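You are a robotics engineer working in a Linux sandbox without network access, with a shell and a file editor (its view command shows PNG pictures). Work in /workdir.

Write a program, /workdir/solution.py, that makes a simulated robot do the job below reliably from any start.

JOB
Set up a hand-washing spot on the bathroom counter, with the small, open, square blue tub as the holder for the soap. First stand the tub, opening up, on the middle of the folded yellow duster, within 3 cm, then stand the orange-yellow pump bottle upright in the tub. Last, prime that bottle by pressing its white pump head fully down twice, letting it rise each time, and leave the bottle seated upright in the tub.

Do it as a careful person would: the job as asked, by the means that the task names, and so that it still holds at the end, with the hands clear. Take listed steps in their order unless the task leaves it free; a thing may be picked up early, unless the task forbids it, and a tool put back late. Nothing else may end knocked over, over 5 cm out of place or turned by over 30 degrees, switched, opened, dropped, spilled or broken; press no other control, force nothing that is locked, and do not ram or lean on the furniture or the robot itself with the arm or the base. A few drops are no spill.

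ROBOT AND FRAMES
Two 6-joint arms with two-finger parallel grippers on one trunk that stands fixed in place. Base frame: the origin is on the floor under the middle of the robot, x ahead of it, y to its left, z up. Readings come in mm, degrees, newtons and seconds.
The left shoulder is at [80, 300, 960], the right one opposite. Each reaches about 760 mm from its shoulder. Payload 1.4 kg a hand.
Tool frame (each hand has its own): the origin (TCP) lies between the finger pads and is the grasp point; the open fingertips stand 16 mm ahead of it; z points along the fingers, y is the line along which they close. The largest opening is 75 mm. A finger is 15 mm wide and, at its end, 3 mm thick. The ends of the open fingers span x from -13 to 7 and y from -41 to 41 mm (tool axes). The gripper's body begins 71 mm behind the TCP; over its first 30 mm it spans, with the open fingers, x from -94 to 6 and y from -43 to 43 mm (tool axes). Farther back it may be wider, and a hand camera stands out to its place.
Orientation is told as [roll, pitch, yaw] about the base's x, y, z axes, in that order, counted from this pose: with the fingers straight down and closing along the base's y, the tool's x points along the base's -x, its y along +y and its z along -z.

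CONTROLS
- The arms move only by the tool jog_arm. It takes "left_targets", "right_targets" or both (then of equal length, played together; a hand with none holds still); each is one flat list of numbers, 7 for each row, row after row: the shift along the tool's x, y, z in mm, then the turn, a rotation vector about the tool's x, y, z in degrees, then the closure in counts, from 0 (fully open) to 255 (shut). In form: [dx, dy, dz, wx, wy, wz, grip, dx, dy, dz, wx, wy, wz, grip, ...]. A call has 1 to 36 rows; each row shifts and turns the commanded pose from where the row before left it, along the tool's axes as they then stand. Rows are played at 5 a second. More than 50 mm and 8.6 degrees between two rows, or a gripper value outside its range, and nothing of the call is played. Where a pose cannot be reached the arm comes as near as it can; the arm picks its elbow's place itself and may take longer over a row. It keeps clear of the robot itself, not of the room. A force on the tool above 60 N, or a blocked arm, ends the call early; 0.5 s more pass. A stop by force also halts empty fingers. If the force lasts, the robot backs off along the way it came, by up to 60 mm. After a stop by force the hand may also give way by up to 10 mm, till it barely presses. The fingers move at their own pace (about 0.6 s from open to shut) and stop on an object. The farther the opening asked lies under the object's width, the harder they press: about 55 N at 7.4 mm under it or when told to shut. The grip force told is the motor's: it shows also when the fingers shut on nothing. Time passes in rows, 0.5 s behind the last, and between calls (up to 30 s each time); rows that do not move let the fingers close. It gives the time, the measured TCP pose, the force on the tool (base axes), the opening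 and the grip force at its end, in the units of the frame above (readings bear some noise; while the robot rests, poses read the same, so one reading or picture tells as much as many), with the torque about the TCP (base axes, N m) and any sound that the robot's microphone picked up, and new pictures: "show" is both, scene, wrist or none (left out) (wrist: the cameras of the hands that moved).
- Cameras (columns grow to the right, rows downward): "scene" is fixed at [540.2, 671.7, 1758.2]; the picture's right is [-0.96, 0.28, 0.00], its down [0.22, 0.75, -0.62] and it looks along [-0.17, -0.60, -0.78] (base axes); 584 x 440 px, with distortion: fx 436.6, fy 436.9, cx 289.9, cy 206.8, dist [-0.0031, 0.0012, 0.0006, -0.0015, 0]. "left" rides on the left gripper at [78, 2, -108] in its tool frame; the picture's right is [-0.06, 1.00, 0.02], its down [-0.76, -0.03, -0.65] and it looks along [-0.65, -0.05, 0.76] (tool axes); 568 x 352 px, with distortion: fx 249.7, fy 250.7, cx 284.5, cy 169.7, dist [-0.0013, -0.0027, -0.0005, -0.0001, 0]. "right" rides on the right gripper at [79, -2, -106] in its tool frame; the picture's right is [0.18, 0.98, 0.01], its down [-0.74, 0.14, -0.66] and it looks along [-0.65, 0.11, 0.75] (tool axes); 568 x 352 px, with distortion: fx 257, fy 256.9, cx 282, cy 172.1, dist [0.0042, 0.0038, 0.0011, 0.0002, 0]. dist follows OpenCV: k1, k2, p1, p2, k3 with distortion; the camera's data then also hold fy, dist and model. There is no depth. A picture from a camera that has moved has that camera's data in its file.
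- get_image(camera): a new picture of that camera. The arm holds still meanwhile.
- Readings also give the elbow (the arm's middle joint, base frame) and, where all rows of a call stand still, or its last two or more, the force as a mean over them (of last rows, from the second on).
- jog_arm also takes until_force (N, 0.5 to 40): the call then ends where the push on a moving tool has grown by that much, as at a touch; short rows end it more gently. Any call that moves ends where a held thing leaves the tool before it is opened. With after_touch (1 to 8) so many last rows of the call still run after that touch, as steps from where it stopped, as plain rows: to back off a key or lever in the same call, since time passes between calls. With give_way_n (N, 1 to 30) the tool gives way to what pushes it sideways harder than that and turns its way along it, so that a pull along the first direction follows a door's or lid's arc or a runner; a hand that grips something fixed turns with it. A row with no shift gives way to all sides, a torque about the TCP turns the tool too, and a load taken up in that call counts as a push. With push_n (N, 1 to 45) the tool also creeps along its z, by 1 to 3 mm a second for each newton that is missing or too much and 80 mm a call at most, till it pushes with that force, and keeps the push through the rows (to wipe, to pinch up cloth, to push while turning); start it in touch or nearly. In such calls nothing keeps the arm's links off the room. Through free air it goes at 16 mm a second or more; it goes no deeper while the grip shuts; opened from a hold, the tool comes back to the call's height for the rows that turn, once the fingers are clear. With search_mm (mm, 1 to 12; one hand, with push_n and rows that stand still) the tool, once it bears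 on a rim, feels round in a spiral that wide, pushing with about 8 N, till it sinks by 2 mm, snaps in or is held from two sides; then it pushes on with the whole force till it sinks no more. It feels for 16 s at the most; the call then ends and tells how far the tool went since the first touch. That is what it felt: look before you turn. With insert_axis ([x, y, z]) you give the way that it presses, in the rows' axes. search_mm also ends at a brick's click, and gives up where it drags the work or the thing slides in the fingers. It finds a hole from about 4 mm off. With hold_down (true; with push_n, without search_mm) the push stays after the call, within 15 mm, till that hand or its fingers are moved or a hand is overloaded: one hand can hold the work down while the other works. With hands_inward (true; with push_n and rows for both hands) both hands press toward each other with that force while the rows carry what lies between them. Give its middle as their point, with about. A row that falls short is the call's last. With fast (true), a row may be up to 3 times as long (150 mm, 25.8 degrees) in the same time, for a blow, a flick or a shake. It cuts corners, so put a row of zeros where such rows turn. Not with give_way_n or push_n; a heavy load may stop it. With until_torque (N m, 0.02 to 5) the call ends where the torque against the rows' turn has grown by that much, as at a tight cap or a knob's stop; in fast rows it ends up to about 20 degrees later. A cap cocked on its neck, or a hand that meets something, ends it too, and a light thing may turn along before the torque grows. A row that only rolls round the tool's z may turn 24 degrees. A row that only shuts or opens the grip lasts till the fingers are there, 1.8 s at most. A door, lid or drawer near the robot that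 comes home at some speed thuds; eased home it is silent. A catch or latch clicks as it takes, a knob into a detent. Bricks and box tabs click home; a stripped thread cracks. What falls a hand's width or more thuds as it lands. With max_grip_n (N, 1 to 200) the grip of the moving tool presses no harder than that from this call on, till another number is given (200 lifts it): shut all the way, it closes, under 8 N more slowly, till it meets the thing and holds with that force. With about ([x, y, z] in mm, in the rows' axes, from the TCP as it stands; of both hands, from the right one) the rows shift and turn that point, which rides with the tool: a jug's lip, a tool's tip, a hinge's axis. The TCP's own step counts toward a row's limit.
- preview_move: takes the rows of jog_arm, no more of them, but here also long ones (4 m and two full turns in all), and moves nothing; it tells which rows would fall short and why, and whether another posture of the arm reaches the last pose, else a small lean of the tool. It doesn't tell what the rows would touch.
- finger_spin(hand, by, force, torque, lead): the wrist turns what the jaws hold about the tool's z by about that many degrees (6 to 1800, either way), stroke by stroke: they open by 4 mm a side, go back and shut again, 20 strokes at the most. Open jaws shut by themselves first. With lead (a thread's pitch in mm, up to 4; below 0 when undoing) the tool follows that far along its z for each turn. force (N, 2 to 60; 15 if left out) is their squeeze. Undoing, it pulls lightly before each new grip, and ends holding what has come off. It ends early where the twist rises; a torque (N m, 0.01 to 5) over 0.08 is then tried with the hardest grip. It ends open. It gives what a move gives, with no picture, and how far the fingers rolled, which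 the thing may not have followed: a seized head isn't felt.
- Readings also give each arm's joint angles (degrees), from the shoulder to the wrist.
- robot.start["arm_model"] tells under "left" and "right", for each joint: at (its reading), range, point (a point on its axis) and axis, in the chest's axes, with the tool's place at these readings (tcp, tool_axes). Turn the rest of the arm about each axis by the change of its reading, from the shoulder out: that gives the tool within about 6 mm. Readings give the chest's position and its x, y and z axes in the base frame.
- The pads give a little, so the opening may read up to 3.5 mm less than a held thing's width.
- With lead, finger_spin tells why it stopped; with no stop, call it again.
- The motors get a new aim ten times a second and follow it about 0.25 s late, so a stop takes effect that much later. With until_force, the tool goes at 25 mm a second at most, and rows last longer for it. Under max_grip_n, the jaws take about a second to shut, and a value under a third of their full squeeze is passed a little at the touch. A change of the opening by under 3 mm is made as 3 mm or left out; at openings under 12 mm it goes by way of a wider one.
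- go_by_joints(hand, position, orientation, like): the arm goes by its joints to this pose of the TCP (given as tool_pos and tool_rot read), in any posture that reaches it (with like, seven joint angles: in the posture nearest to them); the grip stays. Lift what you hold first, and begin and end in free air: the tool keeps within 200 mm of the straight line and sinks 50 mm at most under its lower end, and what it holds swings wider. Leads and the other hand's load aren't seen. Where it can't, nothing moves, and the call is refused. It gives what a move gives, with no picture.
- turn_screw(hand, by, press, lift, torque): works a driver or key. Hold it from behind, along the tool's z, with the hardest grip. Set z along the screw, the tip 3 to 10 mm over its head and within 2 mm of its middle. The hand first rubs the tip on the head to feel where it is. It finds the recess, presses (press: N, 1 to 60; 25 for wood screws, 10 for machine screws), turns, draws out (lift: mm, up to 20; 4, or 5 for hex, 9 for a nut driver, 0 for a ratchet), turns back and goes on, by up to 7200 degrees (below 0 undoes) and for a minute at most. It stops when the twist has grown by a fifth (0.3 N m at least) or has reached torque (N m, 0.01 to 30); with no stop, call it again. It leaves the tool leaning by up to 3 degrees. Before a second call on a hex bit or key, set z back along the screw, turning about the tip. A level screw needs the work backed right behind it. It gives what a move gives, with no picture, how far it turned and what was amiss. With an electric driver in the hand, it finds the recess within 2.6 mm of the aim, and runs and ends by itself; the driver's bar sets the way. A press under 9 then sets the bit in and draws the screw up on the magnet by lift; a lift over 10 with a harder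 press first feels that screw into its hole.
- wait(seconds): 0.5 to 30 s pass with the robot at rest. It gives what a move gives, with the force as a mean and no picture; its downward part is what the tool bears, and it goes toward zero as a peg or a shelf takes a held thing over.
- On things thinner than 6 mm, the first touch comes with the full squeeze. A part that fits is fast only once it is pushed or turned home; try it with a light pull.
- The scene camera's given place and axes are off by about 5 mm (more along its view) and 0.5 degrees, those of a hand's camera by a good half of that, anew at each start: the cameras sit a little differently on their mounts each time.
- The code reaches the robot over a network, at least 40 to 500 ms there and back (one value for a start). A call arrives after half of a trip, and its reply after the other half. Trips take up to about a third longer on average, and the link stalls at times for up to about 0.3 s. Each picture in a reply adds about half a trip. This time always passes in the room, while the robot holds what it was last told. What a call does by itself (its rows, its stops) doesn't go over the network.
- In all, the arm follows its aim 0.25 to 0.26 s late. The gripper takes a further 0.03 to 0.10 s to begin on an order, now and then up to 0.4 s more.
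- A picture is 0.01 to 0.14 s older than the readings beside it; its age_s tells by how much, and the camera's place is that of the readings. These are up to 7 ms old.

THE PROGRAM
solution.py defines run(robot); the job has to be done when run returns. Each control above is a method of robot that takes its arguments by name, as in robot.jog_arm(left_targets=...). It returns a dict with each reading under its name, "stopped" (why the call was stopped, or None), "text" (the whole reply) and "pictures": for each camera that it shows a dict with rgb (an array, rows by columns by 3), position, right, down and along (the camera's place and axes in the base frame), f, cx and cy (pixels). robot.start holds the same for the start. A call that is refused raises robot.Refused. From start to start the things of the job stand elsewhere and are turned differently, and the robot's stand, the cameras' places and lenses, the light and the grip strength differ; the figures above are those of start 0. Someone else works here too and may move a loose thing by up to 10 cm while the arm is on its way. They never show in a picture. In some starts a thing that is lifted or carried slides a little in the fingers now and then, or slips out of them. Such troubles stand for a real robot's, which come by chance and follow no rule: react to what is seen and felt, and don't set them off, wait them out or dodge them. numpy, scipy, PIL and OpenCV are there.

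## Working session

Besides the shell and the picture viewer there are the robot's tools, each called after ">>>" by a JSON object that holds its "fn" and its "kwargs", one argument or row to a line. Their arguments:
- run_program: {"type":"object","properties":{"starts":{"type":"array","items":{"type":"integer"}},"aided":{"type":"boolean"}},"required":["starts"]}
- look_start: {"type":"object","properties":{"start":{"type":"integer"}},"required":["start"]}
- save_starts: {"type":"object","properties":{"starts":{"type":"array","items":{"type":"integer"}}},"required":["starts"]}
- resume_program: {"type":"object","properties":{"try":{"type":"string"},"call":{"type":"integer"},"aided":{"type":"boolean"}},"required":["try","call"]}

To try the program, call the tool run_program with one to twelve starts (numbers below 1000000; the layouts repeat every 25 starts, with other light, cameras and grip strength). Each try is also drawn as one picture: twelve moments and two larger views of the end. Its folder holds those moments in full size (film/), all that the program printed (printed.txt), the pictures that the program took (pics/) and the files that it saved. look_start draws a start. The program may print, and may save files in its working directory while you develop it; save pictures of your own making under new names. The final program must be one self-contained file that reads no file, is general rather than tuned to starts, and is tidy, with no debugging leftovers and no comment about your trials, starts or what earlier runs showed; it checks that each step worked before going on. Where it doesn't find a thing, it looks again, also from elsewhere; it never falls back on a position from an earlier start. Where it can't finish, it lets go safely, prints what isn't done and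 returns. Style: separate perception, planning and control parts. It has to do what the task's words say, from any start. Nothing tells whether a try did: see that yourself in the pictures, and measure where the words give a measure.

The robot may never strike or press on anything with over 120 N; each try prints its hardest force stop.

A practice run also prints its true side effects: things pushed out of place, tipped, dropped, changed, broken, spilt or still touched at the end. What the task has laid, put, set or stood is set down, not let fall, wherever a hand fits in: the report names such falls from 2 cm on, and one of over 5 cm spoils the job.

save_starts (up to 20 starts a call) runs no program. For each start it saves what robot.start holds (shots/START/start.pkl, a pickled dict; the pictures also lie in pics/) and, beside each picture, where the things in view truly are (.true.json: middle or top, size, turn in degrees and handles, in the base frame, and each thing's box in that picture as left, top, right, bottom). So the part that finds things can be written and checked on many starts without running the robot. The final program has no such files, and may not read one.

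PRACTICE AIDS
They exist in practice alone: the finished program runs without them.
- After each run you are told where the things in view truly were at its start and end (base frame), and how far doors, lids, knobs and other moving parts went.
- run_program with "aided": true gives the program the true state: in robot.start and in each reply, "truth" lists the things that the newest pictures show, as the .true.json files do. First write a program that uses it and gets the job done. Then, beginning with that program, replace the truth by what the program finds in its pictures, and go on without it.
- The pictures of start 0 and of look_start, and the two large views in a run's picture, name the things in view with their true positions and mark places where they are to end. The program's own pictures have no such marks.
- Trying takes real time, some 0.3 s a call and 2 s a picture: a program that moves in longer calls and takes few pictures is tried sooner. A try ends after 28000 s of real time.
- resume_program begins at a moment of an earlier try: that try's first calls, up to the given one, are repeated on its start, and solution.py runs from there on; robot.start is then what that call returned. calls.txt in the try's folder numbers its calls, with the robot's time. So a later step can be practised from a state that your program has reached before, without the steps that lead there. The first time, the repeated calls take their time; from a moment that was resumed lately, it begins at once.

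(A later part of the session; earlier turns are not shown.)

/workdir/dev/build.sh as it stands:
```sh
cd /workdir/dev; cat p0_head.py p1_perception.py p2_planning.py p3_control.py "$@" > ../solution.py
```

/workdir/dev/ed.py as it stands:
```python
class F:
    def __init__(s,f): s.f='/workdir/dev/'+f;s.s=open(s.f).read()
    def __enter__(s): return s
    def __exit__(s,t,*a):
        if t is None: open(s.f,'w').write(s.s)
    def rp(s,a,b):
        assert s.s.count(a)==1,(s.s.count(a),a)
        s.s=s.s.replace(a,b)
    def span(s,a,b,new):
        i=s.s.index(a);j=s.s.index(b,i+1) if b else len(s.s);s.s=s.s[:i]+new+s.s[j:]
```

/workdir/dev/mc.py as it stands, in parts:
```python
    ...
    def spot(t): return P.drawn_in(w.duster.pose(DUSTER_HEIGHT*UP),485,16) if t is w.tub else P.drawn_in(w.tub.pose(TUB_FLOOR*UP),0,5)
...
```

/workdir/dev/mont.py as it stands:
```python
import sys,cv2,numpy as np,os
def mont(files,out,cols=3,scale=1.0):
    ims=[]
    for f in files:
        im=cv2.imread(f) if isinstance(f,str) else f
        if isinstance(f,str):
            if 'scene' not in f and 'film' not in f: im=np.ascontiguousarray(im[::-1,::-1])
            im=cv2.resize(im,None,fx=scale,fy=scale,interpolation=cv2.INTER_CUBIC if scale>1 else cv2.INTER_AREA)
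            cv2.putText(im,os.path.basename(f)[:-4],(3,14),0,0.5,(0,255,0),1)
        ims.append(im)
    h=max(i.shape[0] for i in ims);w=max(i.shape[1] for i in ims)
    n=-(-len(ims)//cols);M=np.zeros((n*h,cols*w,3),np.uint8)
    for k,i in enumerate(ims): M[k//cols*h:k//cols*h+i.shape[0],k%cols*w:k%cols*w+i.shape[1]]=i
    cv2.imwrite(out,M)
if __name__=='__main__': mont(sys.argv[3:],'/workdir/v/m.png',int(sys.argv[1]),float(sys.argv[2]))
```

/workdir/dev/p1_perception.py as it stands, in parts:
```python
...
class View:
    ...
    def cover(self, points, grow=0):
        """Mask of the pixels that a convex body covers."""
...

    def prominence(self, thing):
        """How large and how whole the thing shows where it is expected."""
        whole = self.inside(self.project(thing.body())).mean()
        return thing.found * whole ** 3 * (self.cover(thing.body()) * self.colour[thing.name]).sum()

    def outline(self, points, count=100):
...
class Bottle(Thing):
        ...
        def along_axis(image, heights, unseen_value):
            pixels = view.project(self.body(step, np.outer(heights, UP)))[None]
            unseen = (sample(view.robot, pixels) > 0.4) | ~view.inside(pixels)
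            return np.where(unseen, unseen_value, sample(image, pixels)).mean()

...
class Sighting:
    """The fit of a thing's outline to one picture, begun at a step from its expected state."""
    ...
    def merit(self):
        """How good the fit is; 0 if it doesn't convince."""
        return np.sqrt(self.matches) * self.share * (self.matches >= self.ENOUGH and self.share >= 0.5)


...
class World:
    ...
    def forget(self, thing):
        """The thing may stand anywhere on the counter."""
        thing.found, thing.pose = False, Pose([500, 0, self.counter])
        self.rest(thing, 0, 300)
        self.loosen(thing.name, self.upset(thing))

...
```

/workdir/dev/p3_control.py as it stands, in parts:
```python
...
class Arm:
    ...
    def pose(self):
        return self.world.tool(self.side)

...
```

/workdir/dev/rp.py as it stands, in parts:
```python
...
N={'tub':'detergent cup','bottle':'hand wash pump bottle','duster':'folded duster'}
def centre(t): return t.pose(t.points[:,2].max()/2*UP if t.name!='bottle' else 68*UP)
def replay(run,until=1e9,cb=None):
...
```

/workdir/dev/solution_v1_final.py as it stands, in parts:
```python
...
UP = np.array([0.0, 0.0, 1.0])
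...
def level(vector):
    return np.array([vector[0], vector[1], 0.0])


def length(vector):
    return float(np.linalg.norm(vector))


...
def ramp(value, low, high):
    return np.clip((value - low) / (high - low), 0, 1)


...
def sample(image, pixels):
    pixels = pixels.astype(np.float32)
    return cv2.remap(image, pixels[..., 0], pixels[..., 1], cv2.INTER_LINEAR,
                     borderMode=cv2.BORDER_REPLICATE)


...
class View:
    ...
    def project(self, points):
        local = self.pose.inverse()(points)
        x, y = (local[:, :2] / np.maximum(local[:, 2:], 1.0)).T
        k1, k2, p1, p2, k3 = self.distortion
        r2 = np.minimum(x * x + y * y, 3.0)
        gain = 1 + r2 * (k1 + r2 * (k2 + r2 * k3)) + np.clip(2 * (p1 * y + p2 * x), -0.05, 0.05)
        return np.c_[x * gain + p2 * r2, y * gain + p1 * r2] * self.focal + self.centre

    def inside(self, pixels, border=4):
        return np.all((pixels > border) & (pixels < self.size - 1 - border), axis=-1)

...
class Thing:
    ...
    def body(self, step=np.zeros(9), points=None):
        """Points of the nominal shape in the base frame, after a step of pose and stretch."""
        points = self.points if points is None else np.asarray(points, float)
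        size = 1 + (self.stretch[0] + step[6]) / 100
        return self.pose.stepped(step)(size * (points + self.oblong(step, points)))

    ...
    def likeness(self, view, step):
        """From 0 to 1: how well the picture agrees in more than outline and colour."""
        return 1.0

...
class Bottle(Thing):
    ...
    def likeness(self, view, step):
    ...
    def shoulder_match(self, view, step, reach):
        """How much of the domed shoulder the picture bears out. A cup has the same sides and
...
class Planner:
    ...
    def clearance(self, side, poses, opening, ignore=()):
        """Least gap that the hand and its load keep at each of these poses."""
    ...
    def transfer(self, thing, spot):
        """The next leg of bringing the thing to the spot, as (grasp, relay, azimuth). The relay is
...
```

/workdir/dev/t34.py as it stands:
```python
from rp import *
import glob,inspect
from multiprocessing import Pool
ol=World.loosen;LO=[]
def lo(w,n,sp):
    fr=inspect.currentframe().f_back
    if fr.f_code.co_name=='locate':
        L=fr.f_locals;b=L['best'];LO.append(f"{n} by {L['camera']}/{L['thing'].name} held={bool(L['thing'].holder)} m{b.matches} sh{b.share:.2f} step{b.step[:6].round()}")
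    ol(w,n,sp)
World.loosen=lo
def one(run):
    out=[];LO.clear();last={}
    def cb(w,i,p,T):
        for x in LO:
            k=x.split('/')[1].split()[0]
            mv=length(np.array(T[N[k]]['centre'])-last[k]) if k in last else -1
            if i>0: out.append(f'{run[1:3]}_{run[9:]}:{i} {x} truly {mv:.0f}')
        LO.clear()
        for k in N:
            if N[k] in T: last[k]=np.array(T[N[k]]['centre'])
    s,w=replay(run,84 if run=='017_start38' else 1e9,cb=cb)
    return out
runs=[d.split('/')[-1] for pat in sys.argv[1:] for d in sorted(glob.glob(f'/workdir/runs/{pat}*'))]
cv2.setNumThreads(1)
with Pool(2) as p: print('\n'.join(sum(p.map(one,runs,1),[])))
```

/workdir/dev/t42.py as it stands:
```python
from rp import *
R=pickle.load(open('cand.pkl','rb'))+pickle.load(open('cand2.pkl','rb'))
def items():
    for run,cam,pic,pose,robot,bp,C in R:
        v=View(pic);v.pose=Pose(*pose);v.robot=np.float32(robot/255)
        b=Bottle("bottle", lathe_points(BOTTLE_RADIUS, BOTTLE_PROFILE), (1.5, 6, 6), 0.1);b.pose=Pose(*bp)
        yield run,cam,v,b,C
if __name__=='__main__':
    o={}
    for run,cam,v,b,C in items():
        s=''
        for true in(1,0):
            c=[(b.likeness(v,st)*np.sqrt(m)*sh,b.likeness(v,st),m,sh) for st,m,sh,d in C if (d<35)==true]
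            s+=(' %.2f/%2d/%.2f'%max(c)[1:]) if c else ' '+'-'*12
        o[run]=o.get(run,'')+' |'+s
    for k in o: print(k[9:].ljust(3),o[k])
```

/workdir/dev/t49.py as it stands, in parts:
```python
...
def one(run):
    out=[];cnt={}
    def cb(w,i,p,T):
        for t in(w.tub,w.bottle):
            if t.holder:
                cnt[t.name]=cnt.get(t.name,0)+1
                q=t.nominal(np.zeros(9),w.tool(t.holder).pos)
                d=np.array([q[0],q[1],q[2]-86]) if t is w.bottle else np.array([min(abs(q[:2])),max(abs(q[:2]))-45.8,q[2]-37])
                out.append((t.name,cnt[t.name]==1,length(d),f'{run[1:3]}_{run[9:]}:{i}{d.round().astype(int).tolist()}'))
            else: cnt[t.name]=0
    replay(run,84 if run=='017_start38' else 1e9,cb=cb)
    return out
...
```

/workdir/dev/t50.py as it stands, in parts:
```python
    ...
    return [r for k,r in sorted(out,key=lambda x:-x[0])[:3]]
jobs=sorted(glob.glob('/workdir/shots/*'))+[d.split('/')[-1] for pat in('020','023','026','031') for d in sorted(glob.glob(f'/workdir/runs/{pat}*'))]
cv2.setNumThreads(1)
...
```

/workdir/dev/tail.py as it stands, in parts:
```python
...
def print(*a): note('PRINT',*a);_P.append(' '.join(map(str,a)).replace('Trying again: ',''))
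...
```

View /workdir/v/m.png

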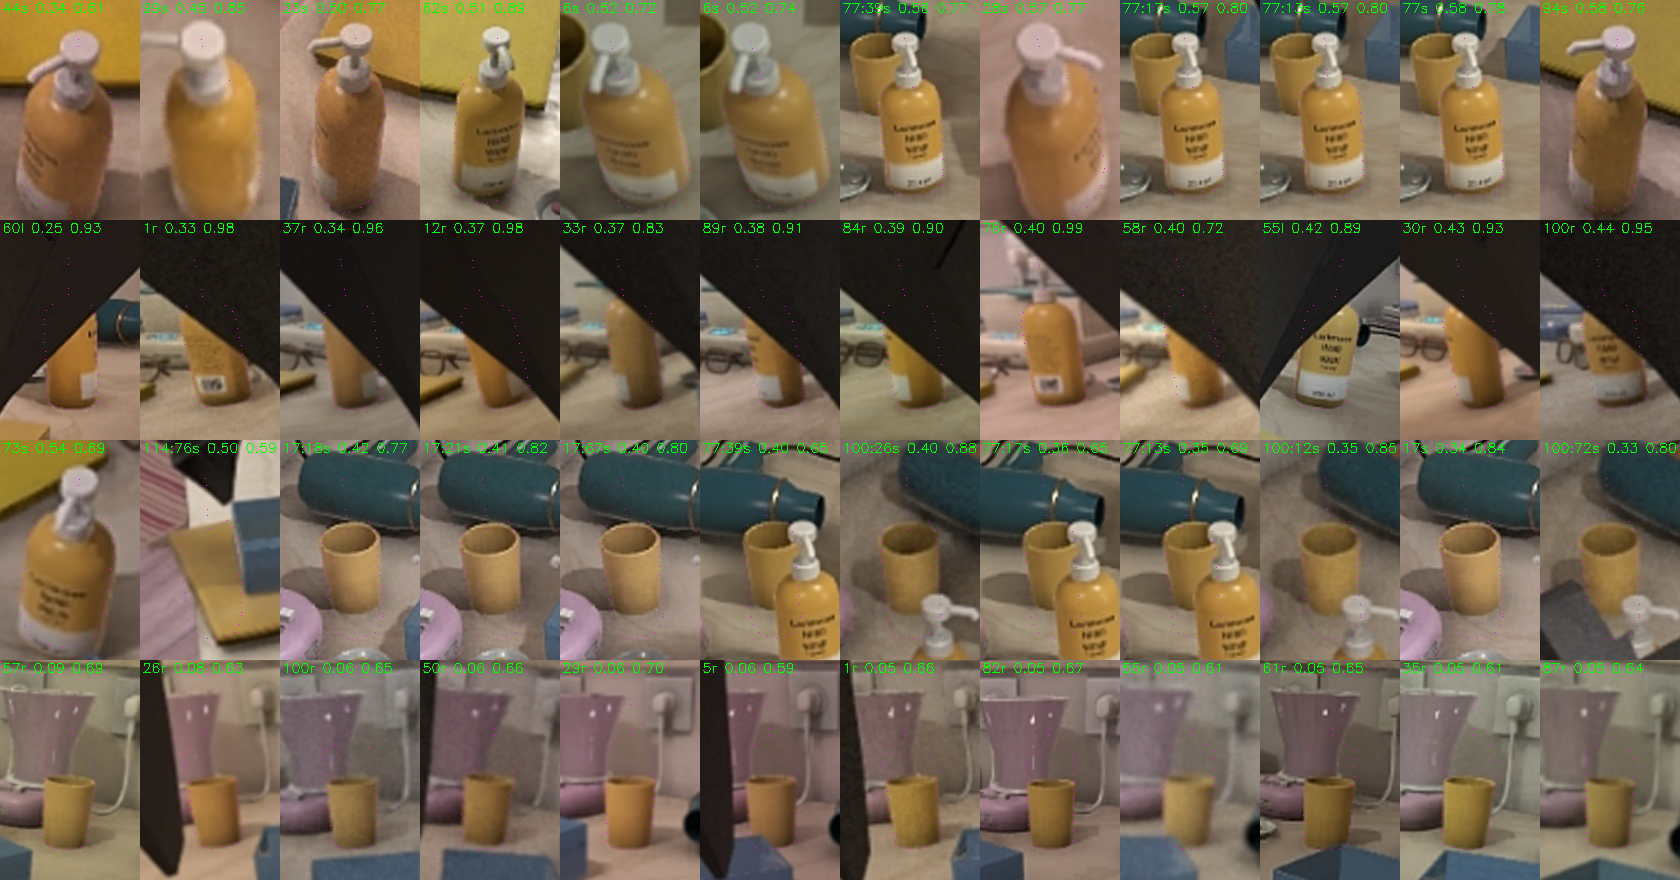

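```bash
cd /workdir/dev && cat > t51.py <<'EOF'
from t42 import *
F=[]
for run,cam,v,b,C in items():
    seen=[]
    for st,m,sh,d in C:
        if m<36 or any(length(st[:3]-s[:3])<2 for s in seen): continue
        seen.append(st)
        def ax(image,heights,u):
            px=v.project(b.body(st,np.outer(heights,UP)))[None]
            un=(sample(v.robot,px)>0.4)|~v.inside(px)
            return np.where(un,u,sample(image,px)).mean()
        yel=np.maximum(v.colour['bottle'],v.colour['duster'])
        f=dict(lk=b.likeness(v,st),m=m,sh=sh,light=ax(v.light,(163,166,169),np.nan),bright=ax(ramp(v.light,-0.6,-0.15),(163,166,169),0.7),
               inner=ax(v.light,(103,106,109),np.nan)-ax(v.light,(60,70,80),np.nan),col=ax(1-yel,(122,124,126,128),0.7),top=ax(v.white,(128,131,135,161,165,168),0.5),
               orange=ax(ramp(v.hue,6,20),range(60,105,3),0.8),orange2=ax(ramp(v.hue,6,20),range(45,90,3),0.8),sho=b.shoulder_match(v,st,3))
        f['new']=f['lk']*f['bright']
        f['new2']=(f['col']+f['top'])/2*f['orange2']*f['sho']*f['bright']
        F.append((run[9:]+cam[0],cam=='scene',d<45,f))
np.set_printoptions(precision=2)
for sc in(1,0):
    print('scene' if sc else 'hand',[sum(f[1]==sc and f[2]==t for f in F) for t in(1,0)])
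    best={}
    for f in F:
        if f[1]==sc and f[2] and (f[0] not in best or f[3]['m']*f[3]['sh']**2>best[f[0]][3]['m']*best[f[0]][3]['sh']**2): best[f[0]]=f
    for k in F[0][3]:
        a=[f[3][k] for f in best.values()];c=[f[3][k] for f in F if f[1]==sc and not f[2]]
        print(f'  {k:7} true',np.nanpercentile(a,(0,2,5,25,50)),'false',np.nanpercentile(c,(50,75,95,98,100)))
    for f in sorted(best.values(),key=lambda f:f[3]['new2'])[:4]+sorted([f for f in F if f[1]==sc and not f[2]],key=lambda f:-f[3]['new2'])[:4]: print(f[0],f[2],{k:round(float(v),2) for k,v in f[3].items()})
EOF
python t51.py
```

```text
scene [149, 125]
  lk      true [0.34 0.47 0.52 0.66 0.81] false [0.07 0.24 0.36 0.41 0.5 ]
  m       true [45.   51.02 57.   65.   73.  ] false [50.  53.  56.8 60.  64. ]
  sh      true [0.61 0.72 0.76 0.84 0.89] false [0.75 0.82 0.85 0.86 0.88]
  light   true [0.05 0.12 0.15 0.22 0.27] false [-0.43 -0.1   0.07  0.08  0.1 ]
  bright  true [0.93 1.   1.   1.   1.  ] false [0.4 1.  1.  1.  1. ]
  inner   true [-0.1  -0.04 -0.01  0.04  0.09] false [-0.1   0.19  0.64  0.69  0.78]
  col     true [1. 1. 1. 1. 1.] false [0.27 0.9  0.98 1.   1.  ]
  top     true [0.42 0.5  0.51 0.76 0.95] false [0.01 0.26 0.43 0.49 0.54]
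  orange  true [0.55 0.62 0.7  0.91 1.  ] false [0.7  0.88 0.98 0.99 1.  ]
  orange2 true [0.55 0.66 0.7  0.94 1.  ] false [0.72 0.91 0.98 1.   1.  ]
  sho     true [0.4  0.63 0.64 0.86 0.93] false [0.6  0.66 0.74 0.75 0.76]
  new     true [0.34 0.46 0.52 0.66 0.81] false [0.   0.01 0.23 0.27 0.35]
  new2    true [0.34 0.47 0.53 0.68 0.82] false [0.   0.01 0.25 0.28 0.34]
44s True {'lk': 0.34, 'm': 58.0, 'sh': 0.61, 'light': 0.21, 'bright': 1.0, 'inner': 0.02, 'col': 1.0, 'top': 0.71, 'orange': 1.0, 'orange2': 1.0, 'sho': 0.4, 'new': 0.34, 'new2': 0.34}
91s True {'lk': 0.46, 'm': 75.0, 'sh': 0.87, 'light': 0.05, 'bright': 0.93, 'inner': 0.18, 'col': 1.0, 'top': 0.46, 'orange': 1.0, 'orange2': 1.0, 'sho': 0.63, 'new': 0.43, 'new2': 0.43}
99s True {'lk': 0.45, 'm': 80.0, 'sh': 0.85, 'light': 0.29, 'bright': 1.0, 'inner': 0.08, 'col': 1.0, 'top': 0.74, 'orange': 0.55, 'orange2': 0.55, 'sho': 0.93, 'new': 0.45, 'new2': 0.45}
23s True {'lk': 0.5, 'm': 65.0, 'sh': 0.77, 'light': 0.2, 'bright': 1.0, 'inner': 0.07, 'col': 1.0, 'top': 0.54, 'orange': 1.0, 'orange2': 1.0, 'sho': 0.65, 'new': 0.5, 'new2': 0.5}
114:76s False {'lk': 0.5, 'm': 41.0, 'sh': 0.59, 'light': nan, 'bright': 0.7, 'inner': 0.09, 'col': 1.0, 'top': 0.49, 'orange': 0.99, 'orange2': 0.96, 'sho': 0.68, 'new': 0.35, 'new2': 0.34}
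108:32s False {'lk': 0.28, 'm': 52.0, 'sh': 0.8, 'light': 0.08, 'bright': 1.0, 'inner': -0.34, 'col': 1.0, 'top': 0.0, 'orange': 0.89, 'orange2': 0.98, 'sho': 0.62, 'new': 0.28, 'new2': 0.3}
108:23s False {'lk': 0.27, 'm': 54.0, 'sh': 0.83, 'light': 0.08, 'bright': 1.0, 'inner': -0.45, 'col': 0.9, 'top': 0.0, 'orange': 0.9, 'orange2': 0.97, 'sho': 0.68, 'new': 0.27, 'new2': 0.29}
59:13s False {'lk': 0.26, 'm': 38.0, 'sh': 0.6, 'light': 0.02, 'bright': 1.0, 'inner': 0.05, 'col': 0.94, 'top': 0.48, 'orange': 0.67, 'orange2': 0.67, 'sho': 0.54, 'new': 0.26, 'new2': 0.26}
hand [55, 19]
  lk      true [0.25 0.33 0.36 0.46 0.56] false [0.05 0.06 0.08 0.09 0.09]
  m       true [36.   36.16 38.7  45.   57.  ] false [42.   53.   57.1  57.64 58.  ]
  sh      true [0.72 0.76 0.77 0.88 0.95] false [0.65 0.67 0.7  0.71 0.72]
  light   true [-0.02 -0.02 -0.02  0.04  0.13] false [-0.29 -0.    0.05  0.05  0.05]
  bright  true [0.7 0.7 0.7 0.7 0.7] false [0.68 1.   1.   1.   1.  ]
  inner   true [-0.83 -0.59 -0.32  0.16  0.18] false [-0.12 -0.08 -0.04 -0.02  0.  ]
  col     true [0.37 0.69 0.7  0.7  0.93] false [1. 1. 1. 1. 1.]
  top     true [0.33 0.35 0.39 0.5  0.5 ] false [0.23 0.31 0.56 0.81 0.98]
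  orange  true [0.55 0.58 0.72 0.87 0.99] false [0.84 0.92 0.97 0.98 0.99]
  orange2 true [0.57 0.59 0.73 0.89 0.99] false [0.74 0.87 0.96 0.97 0.98]
  sho     true [0.5  0.63 0.7  0.9  0.94] false [0.11 0.11 0.11 0.11 0.11]
  new     true [0.17 0.23 0.25 0.33 0.43] false [0.04 0.05 0.06 0.06 0.06]
  new2    true [0.17 0.24 0.26 0.34 0.43] false [0.03 0.04 0.05 0.06 0.06]
60l True {'lk': 0.25, 'm': 40.0, 'sh': 0.93, 'light': nan, 'bright': 0.7, 'inner': nan, 'col': 0.7, 'top': 0.5, 'orange': 0.83, 'orange2': 0.81, 'sho': 0.5, 'new': 0.17, 'new2': 0.17}
1r True {'lk': 0.33, 'm': 54.0, 'sh': 0.98, 'light': nan, 'bright': 0.7, 'inner': nan, 'col': 0.7, 'top': 0.5, 'orange': 0.79, 'orange2': 0.81, 'sho': 0.7, 'new': 0.23, 'new2': 0.24}
37r True {'lk': 0.34, 'm': 45.0, 'sh': 0.96, 'light': nan, 'bright': 0.7, 'inner': nan, 'col': 0.7, 'top': 0.5, 'orange': 0.91, 'orange2': 0.97, 'sho': 0.62, 'new': 0.24, 'new2': 0.26}
33r True {'lk': 0.37, 'm': 57.0, 'sh': 0.83, 'light': nan, 'bright': 0.7, 'inner': 0.16, 'col': 0.37, 'top': 0.42, 'orange': 1.0, 'orange2': 1.0, 'sho': 0.94, 'new': 0.26, 'new2': 0.26}
29r False {'lk': 0.06, 'm': 56.0, 'sh': 0.7, 'light': 0.0, 'bright': 1.0, 'inner': -0.06, 'col': 1.0, 'top': 0.27, 'orange': 0.92, 'orange2': 0.87, 'sho': 0.11, 'new': 0.06, 'new2': 0.06}
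5r False {'lk': 0.06, 'm': 36.0, 'sh': 0.59, 'light': 0.03, 'bright': 1.0, 'inner': -0.14, 'col': 1.0, 'top': 0.34, 'orange': 0.84, 'orange2': 0.74, 'sho': 0.11, 'new': 0.06, 'new2': 0.05}
55r False {'lk': 0.05, 'm': 37.0, 'sh': 0.61, 'light': -0.0, 'bright': 1.0, 'inner': -0.12, 'col': 1.0, 'top': 0.23, 'orange': 0.86, 'orange2': 0.85, 'sho': 0.1, 'new': 0.05, 'new2': 0.05}
100r False {'lk': 0.06, 'm': 41.0, 'sh': 0.65, 'light': -0.25, 'bright': 0.78, 'inner': -0.09, 'col': 1.0, 'top': 0.26, 'orange': 0.96, 'orange2': 0.95, 'sho': 0.11, 'new': 0.05, 'new2': 0.05}
```

```bash
cd /workdir/dev && export OMP_NUM_THREADS=1 OPENBLAS_NUM_THREADS=1 && (python t25.py 023 026 > base25.txt; python t34.py 023 026 > base34.txt) ; cp p1_perception.py p1_v4.py && cp p3_control.py p3_v4.py && python - <<'EOF'
from ed import F
with F('p1_perception.py') as f:
    f.rp('''        orange = along_axis(ramp(view.hue, 6, 20), range(60, 105, 3), 0.8)
        return (neck + pump) / 2 * orange * self.shoulder_match(view, step, 3)
''','''        bright_head = along_axis(ramp(view.light, -0.5, 0.05), (163, 166, 169), 0.8)
        orange = along_axis(ramp(view.hue, 6, 20), range(60, 105, 3), 0.8)
        return (neck + pump) / 2 * bright_head * orange * self.shoulder_match(view, step, 3)
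''')
    f.rp('''    def seeds(self, thing, view, spread):''','''    def may_be_elsewhere(self, thing, view, hidden):
        """Whether the thing's place is in doubt or is seen to be empty; a hidden thing stays where it was."""
        x = self.index[thing.name][0]
        area = view.cover(thing.body())
        bare = (area * (hidden < 0.4) * (view.colour[thing.name] < 0.3)).sum() / (area.sum() + 1)
        return self.covariance[x, x] > 30 ** 2 or bare * view.inside(view.project(thing.body())).mean() > 0.3

    def seeds(self, thing, view, spread):''')
    f.rp('''                elif found.matches >= Sighting.ENOUGH_TO_SURPRISE:
                    fits.append((ramp(thing.likeness(view, found.step), 0.35, 0.5) * found.merit(), found))
''','''                elif found.matches >= Sighting.ENOUGH_TO_SURPRISE and self.may_be_elsewhere(thing, view, hidden):
                    fits.append((ramp(thing.likeness(view, found.step), 0.3, 0.5) * found.merit(), found))
''')
with F('p3_control.py') as f:
    f.rp('''        grasp, relay, azimuth = self.planner.transfer(thing, spot())
        self.strokes = 0
''','''        goal = spot()
        try:
            grasp, relay, azimuth = self.planner.transfer(thing, goal)
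        except Trouble:
            self.world.forget(thing)  # what is out of reach may be a look-alike, so search afresh
            raise
        self.strokes = 0
''')
    f.rp('''        if self.planner.clearance(arm.side, [arm.pose], arm.opening).min() < 25:
            arm.move''','''        closed_in = length(level(arm.pose.pos - self.origin)) < 70
        if closed_in or self.planner.clearance(arm.side, [arm.pose], arm.opening).min() < 25:
            arm.move''')
EOF
python rp.py 031_start17:13,67,99,106,110,113; python rpics.py 030_start17 031_start17 | tail -8 | cut -c1-120; cat base25.txt base34.txt
```

```text
031_start17 13 z881 | d rs  l0 e[-3  3 -2] | t r   l0 e[-2  7 -1] | b rs  l0 e[-4  7 -2]
031_start17 67 z879 | d s   l0 e[-3  2 -4] | t ls  l0 e[-4  6 -4] | b ls  l0 e[-3  5 -5]
031_start17 99 z879 | d lrs l0 e[-3  1 -3] | t lrs l0 e[-2  2 -3] | b rs  l0 e[-3  3 -4]
031_start17 106 z880 | d ls  l0 e[-2  0 -2] | t s   l0 e[-2  3 -2] | b ls  l0 e[-2  3 -3]
031_start17 110 z880 | d s   l0 e[-2  0 -2] | t s   l1 e[-2  3 -2] | b l   l0 e[-2  3 -3]
031_start17 113 z880 | d rs  l0 e[-2  0 -2] | t rs  l1 e[-2  3 -2] | b lrs l0 e[-3  3 -4]
67 z880 | d s   l0 [500. 226. 890.] | t s   l0 [ 516. -105.  908.] | b s   l0 [577.  41. 948.]
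70 z880 | d lrs l0 [500. 224. 890.] | t     l0 [ 516. -108.  908.] | b l   l0 [577.  38. 948.]
74 z880 | d lrs l0 [500. 224. 890.] | t     l0 [ 517. -108.  908.] | b ls  l0 [578.  38. 948.]
87 z880 | d ls  l0 [501. 224. 890.] | t     l0 [ 517. -108.  908.] | b ls  l0 [578.  37. 948.]
90 z880 | d lrs l0 [501. 223. 889.] | t     l0 [ 517. -109.  908.] | b s   l0 [579.  37. 948.]
93 z880 | d lrs l0 [501. 223. 889.] | t     l0 [ 517. -109.  908.] | b s   l0 [579.  37. 948.]
96 z880 | d lrs l0 [501. 223. 889.] | t     l0 [ 517. -109.  908.] | b s   l0 [579.  37. 948.]
99 z880 | d lrs l0 [501. 223. 889.] | t     l0 [ 517. -109.  908.] | b s   l0 [579.  37. 947.]
t-d        mean 2.07 8@26_112:161 7@26_107:39 6@26_108:150 6@26_114:111 6@26_114:115 6@26_114:119
heldt      mean 2.38 5@23_84:65 4@26_112:39 4@26_104:32 4@26_108:32 4@26_108:27 4@26_112:33
heldtlean  mean 0.56 2@26_104:28 1@23_81:27 1@23_89:114 1@26_113:25 1@26_112:33 1@23_87:63
b-t        mean 1.86 7@26_112:161 6@26_105:71 6@26_108:150 5@23_85:169 5@23_85:95 4@23_100:95
blean      mean 0.45 2@23_100:95 1@23_88:63 1@23_80:123 1@23_80:119 1@23_82:53 1@26_105:67
abs        mean 6.17 21@26_112:8 18@23_80:139 18@23_80:139 18@23_80:139 17@23_80:123 17@23_80:212
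unseen     mean 0.02 1@26_114:96 1@26_114:90 1@26_114:87 1@26_114:83 1@26_107:72 1@26_104:63
hand       mean 8.88 34@26_112:8 27@26_105:13 27@23_100:79 26@26_105:17 26@26_105:23 25@23_100:58
nseen      mean 2.16 3@26_114:80 3@26_114:76 3@26_114:62 3@26_114:62 3@26_114:5 3@26_114:189
{'b': 1, 'l': 1, 'r': 1, 't': 8}
23_100:115 left by left/duster held=False m64 sh0.88 step[-10.  25. -26.   5.   2.  -1.] truly 0
23_84:65 tub by left/tub held=True m95 sh0.83 step[-1. -1. -8. -0. -2. -0.] truly 408
23_89:51 tub by scene/tub held=False m78 sh0.99 step[ 60. -45.   0.  -0.   0.   2.] truly 74
26_106:8 tub by scene/tub held=False m73 sh0.89 step[53. 25. -1.  0. -0. -1.] truly 60
26_111:52 tub by scene/tub held=False m81 sh0.85 step[-27.  89.  -1.  -0.   0.   0.] truly 97
26_112:8 tub by scene/tub held=False m61 sh0.64 step[-17.  60.  -2.   0.   0.   1.] truly 85
26_112:8 right by right/tub held=False m67 sh0.68 step[ 1. 39.  5.  3. -2. -0.] truly 85
26_112:12 tub by scene/tub held=False m64 sh0.64 step[-8. 24. -1.  0.  0. -0.] truly 0
26_112:23 tub by left/tub held=False m101 sh0.94 step[ 3. -5. -2. -1. -0. -1.] truly 0
26_114:58 tub by scene/tub held=True m48 sh0.77 step[  1.  -7. -11.  12.  -9.  -0.] truly 4
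```

```bash
cd /workdir/dev && export OMP_NUM_THREADS=1 OPENBLAS_NUM_THREADS=1 && python t25.py 023 026 > new25.txt; python t34.py 023 026 > new34.txt; diff base25.txt new25.txt; diff base34.txt new34.txt; echo done
```

```text
5,6c5,6
< blean      mean 0.45 2@23_100:95 1@23_88:63 1@23_80:123 1@23_80:119 1@23_82:53 1@26_105:67
< abs        mean 6.17 21@26_112:8 18@23_80:139 18@23_80:139 18@23_80:139 17@23_80:123 17@23_80:212
---
> blean      mean 0.44 2@23_100:95 1@23_88:63 1@23_80:123 1@23_80:119 1@23_82:53 1@26_105:67
> abs        mean 6.15 21@26_112:8 18@23_80:139 18@23_80:139 18@23_80:139 17@23_80:123 17@23_80:212
8c8
< hand       mean 8.88 34@26_112:8 27@26_105:13 27@23_100:79 26@26_105:17 26@26_105:23 25@23_100:58
---
> hand       mean 8.86 34@26_112:8 27@26_105:13 27@23_100:79 26@26_105:17 26@26_105:23 25@23_100:58
done
```

```bash
cd /workdir/dev && export OMP_NUM_THREADS=1 OPENBLAS_NUM_THREADS=1 && python - <<'EOF'
from ed import F
with F('p1_perception.py') as f:
    f.span('    def may_be_elsewhere','    def seeds','''    def may_have_moved(self, thing, view, hidden, step):
        """Whether the thing can have made this step: its place was in doubt, or is seen to be empty
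        or to overlap the new one. A thing that is merely hidden stays where it was."""
        x = self.index[thing.name][0]
        old, new = view.cover(thing.body()), view.cover(thing.body(step))
        empty = (hidden < 0.4) & (view.colour[thing.name] < 0.3)
        explained = (old * np.maximum(empty, new)).sum() / (old.sum() + 1)
        return self.covariance[x, x] > 30 ** 2 or explained * view.framed(thing) > 0.4

''')
    f.rp('''                elif found.matches >= Sighting.ENOUGH_TO_SURPRISE and self.may_be_elsewhere(thing, view, hidden):
''','''                elif (found.matches >= Sighting.ENOUGH_TO_SURPRISE
                      and self.may_have_moved(thing, view, hidden, found.step)):
''')
    f.rp('''    def prominence(self, thing):
        """How large and how whole the thing shows where it is expected."""
        whole = self.inside(self.project(thing.body())).mean()
        return thing.found * whole ** 3 * (self.cover(thing.body()) * self.colour[thing.name]).sum()
''','''    def framed(self, thing):
        """The share of the thing that is expected within the picture."""
        return self.inside(self.project(thing.body())).mean()

    def prominence(self, thing):
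        """How large and how whole the thing shows where it is expected."""
        return thing.found * self.framed(thing) ** 3 * (self.cover(thing.body()) * self.colour[thing.name]).sum()
''')
EOF
cat > t52.py <<'EOF'
# every real move of an unheld thing, and every moment at which an estimate is far off
from rp import *
import glob
from multiprocessing import Pool
def one(run):
    out=[];last={}
    def cb(w,i,p,T):
        if i<4: return
        for t in w.things:
            if N[t.name] not in T: continue
            c=np.array(T[N[t.name]]['centre']);e=length(level(centre(t)-c))
            moved=t.name in last and not t.holder and not last[t.name][1] and length(level(c-last[t.name][0]))>15
            if moved or e>22: out.append(f"{run}:{i} {t.name} {'moved %.0f'%length(c-last[t.name][0]) if moved else ''} error {e:.0f} seen {''.join(sorted(x[0] for x in t.seen_by))}")
            last[t.name]=(c,t.holder)
    try: replay(run,{'017_start38':84,'031_start17':113}.get(run,1e9),cb=cb)
    except Exception as e: out.append(f'{run} {e!r}')
    return out[:5]
runs=[d.split('/')[-1] for pat in sys.argv[1:] for d in sorted(glob.glob(f'/workdir/runs/{pat}*'))]
cv2.setNumThreads(1)
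with Pool(2) as p: print('\n'.join(sum(p.map(one,runs,1),[])))
EOF
time timeout 570 python t52.py 018 020 023 026 031; python rpics.py 030_start17 031_start17 | tail -2 | cut -c1-120
```

```text
018_start53:8 tub moved 84 error 27 seen rs
018_start57:8 tub moved 62 error 6 seen rs
018_start59:8 tub moved 84 error 6 seen rs
018_start62:15 tub moved 62 error 2 seen rs
020_start75:13 tub moved 80 error 12 seen rs
020_start76:8 tub moved 92 error 4 seen rs
020_start78:8 tub moved 66 error 9 seen ls
023_start89:51 tub moved 74 error 6 seen ls
026_start106:8 tub moved 60 error 8 seen ls
026_start111:52 tub moved 97 error 5 seen ls
026_start112:8 tub moved 85 error 21 seen rs
031_start17:13 tub moved 56 error 7 seen r
96 z882 | d lrs l0 [508. 234. 892.] | t     l0 [525. -93. 910.] | b s   l0 [586.  50. 950.]
99 z882 | d lrs l0 [508. 234. 892.] | t     l0 [525. -93. 910.] | b s   l0 [586.  50. 950.]
real	2m1.954s
user	3m52.573s
sys	0m4.158s
```

```bash
cd /workdir/dev && sh build.sh tail.py && echo built
```

```text
built
```

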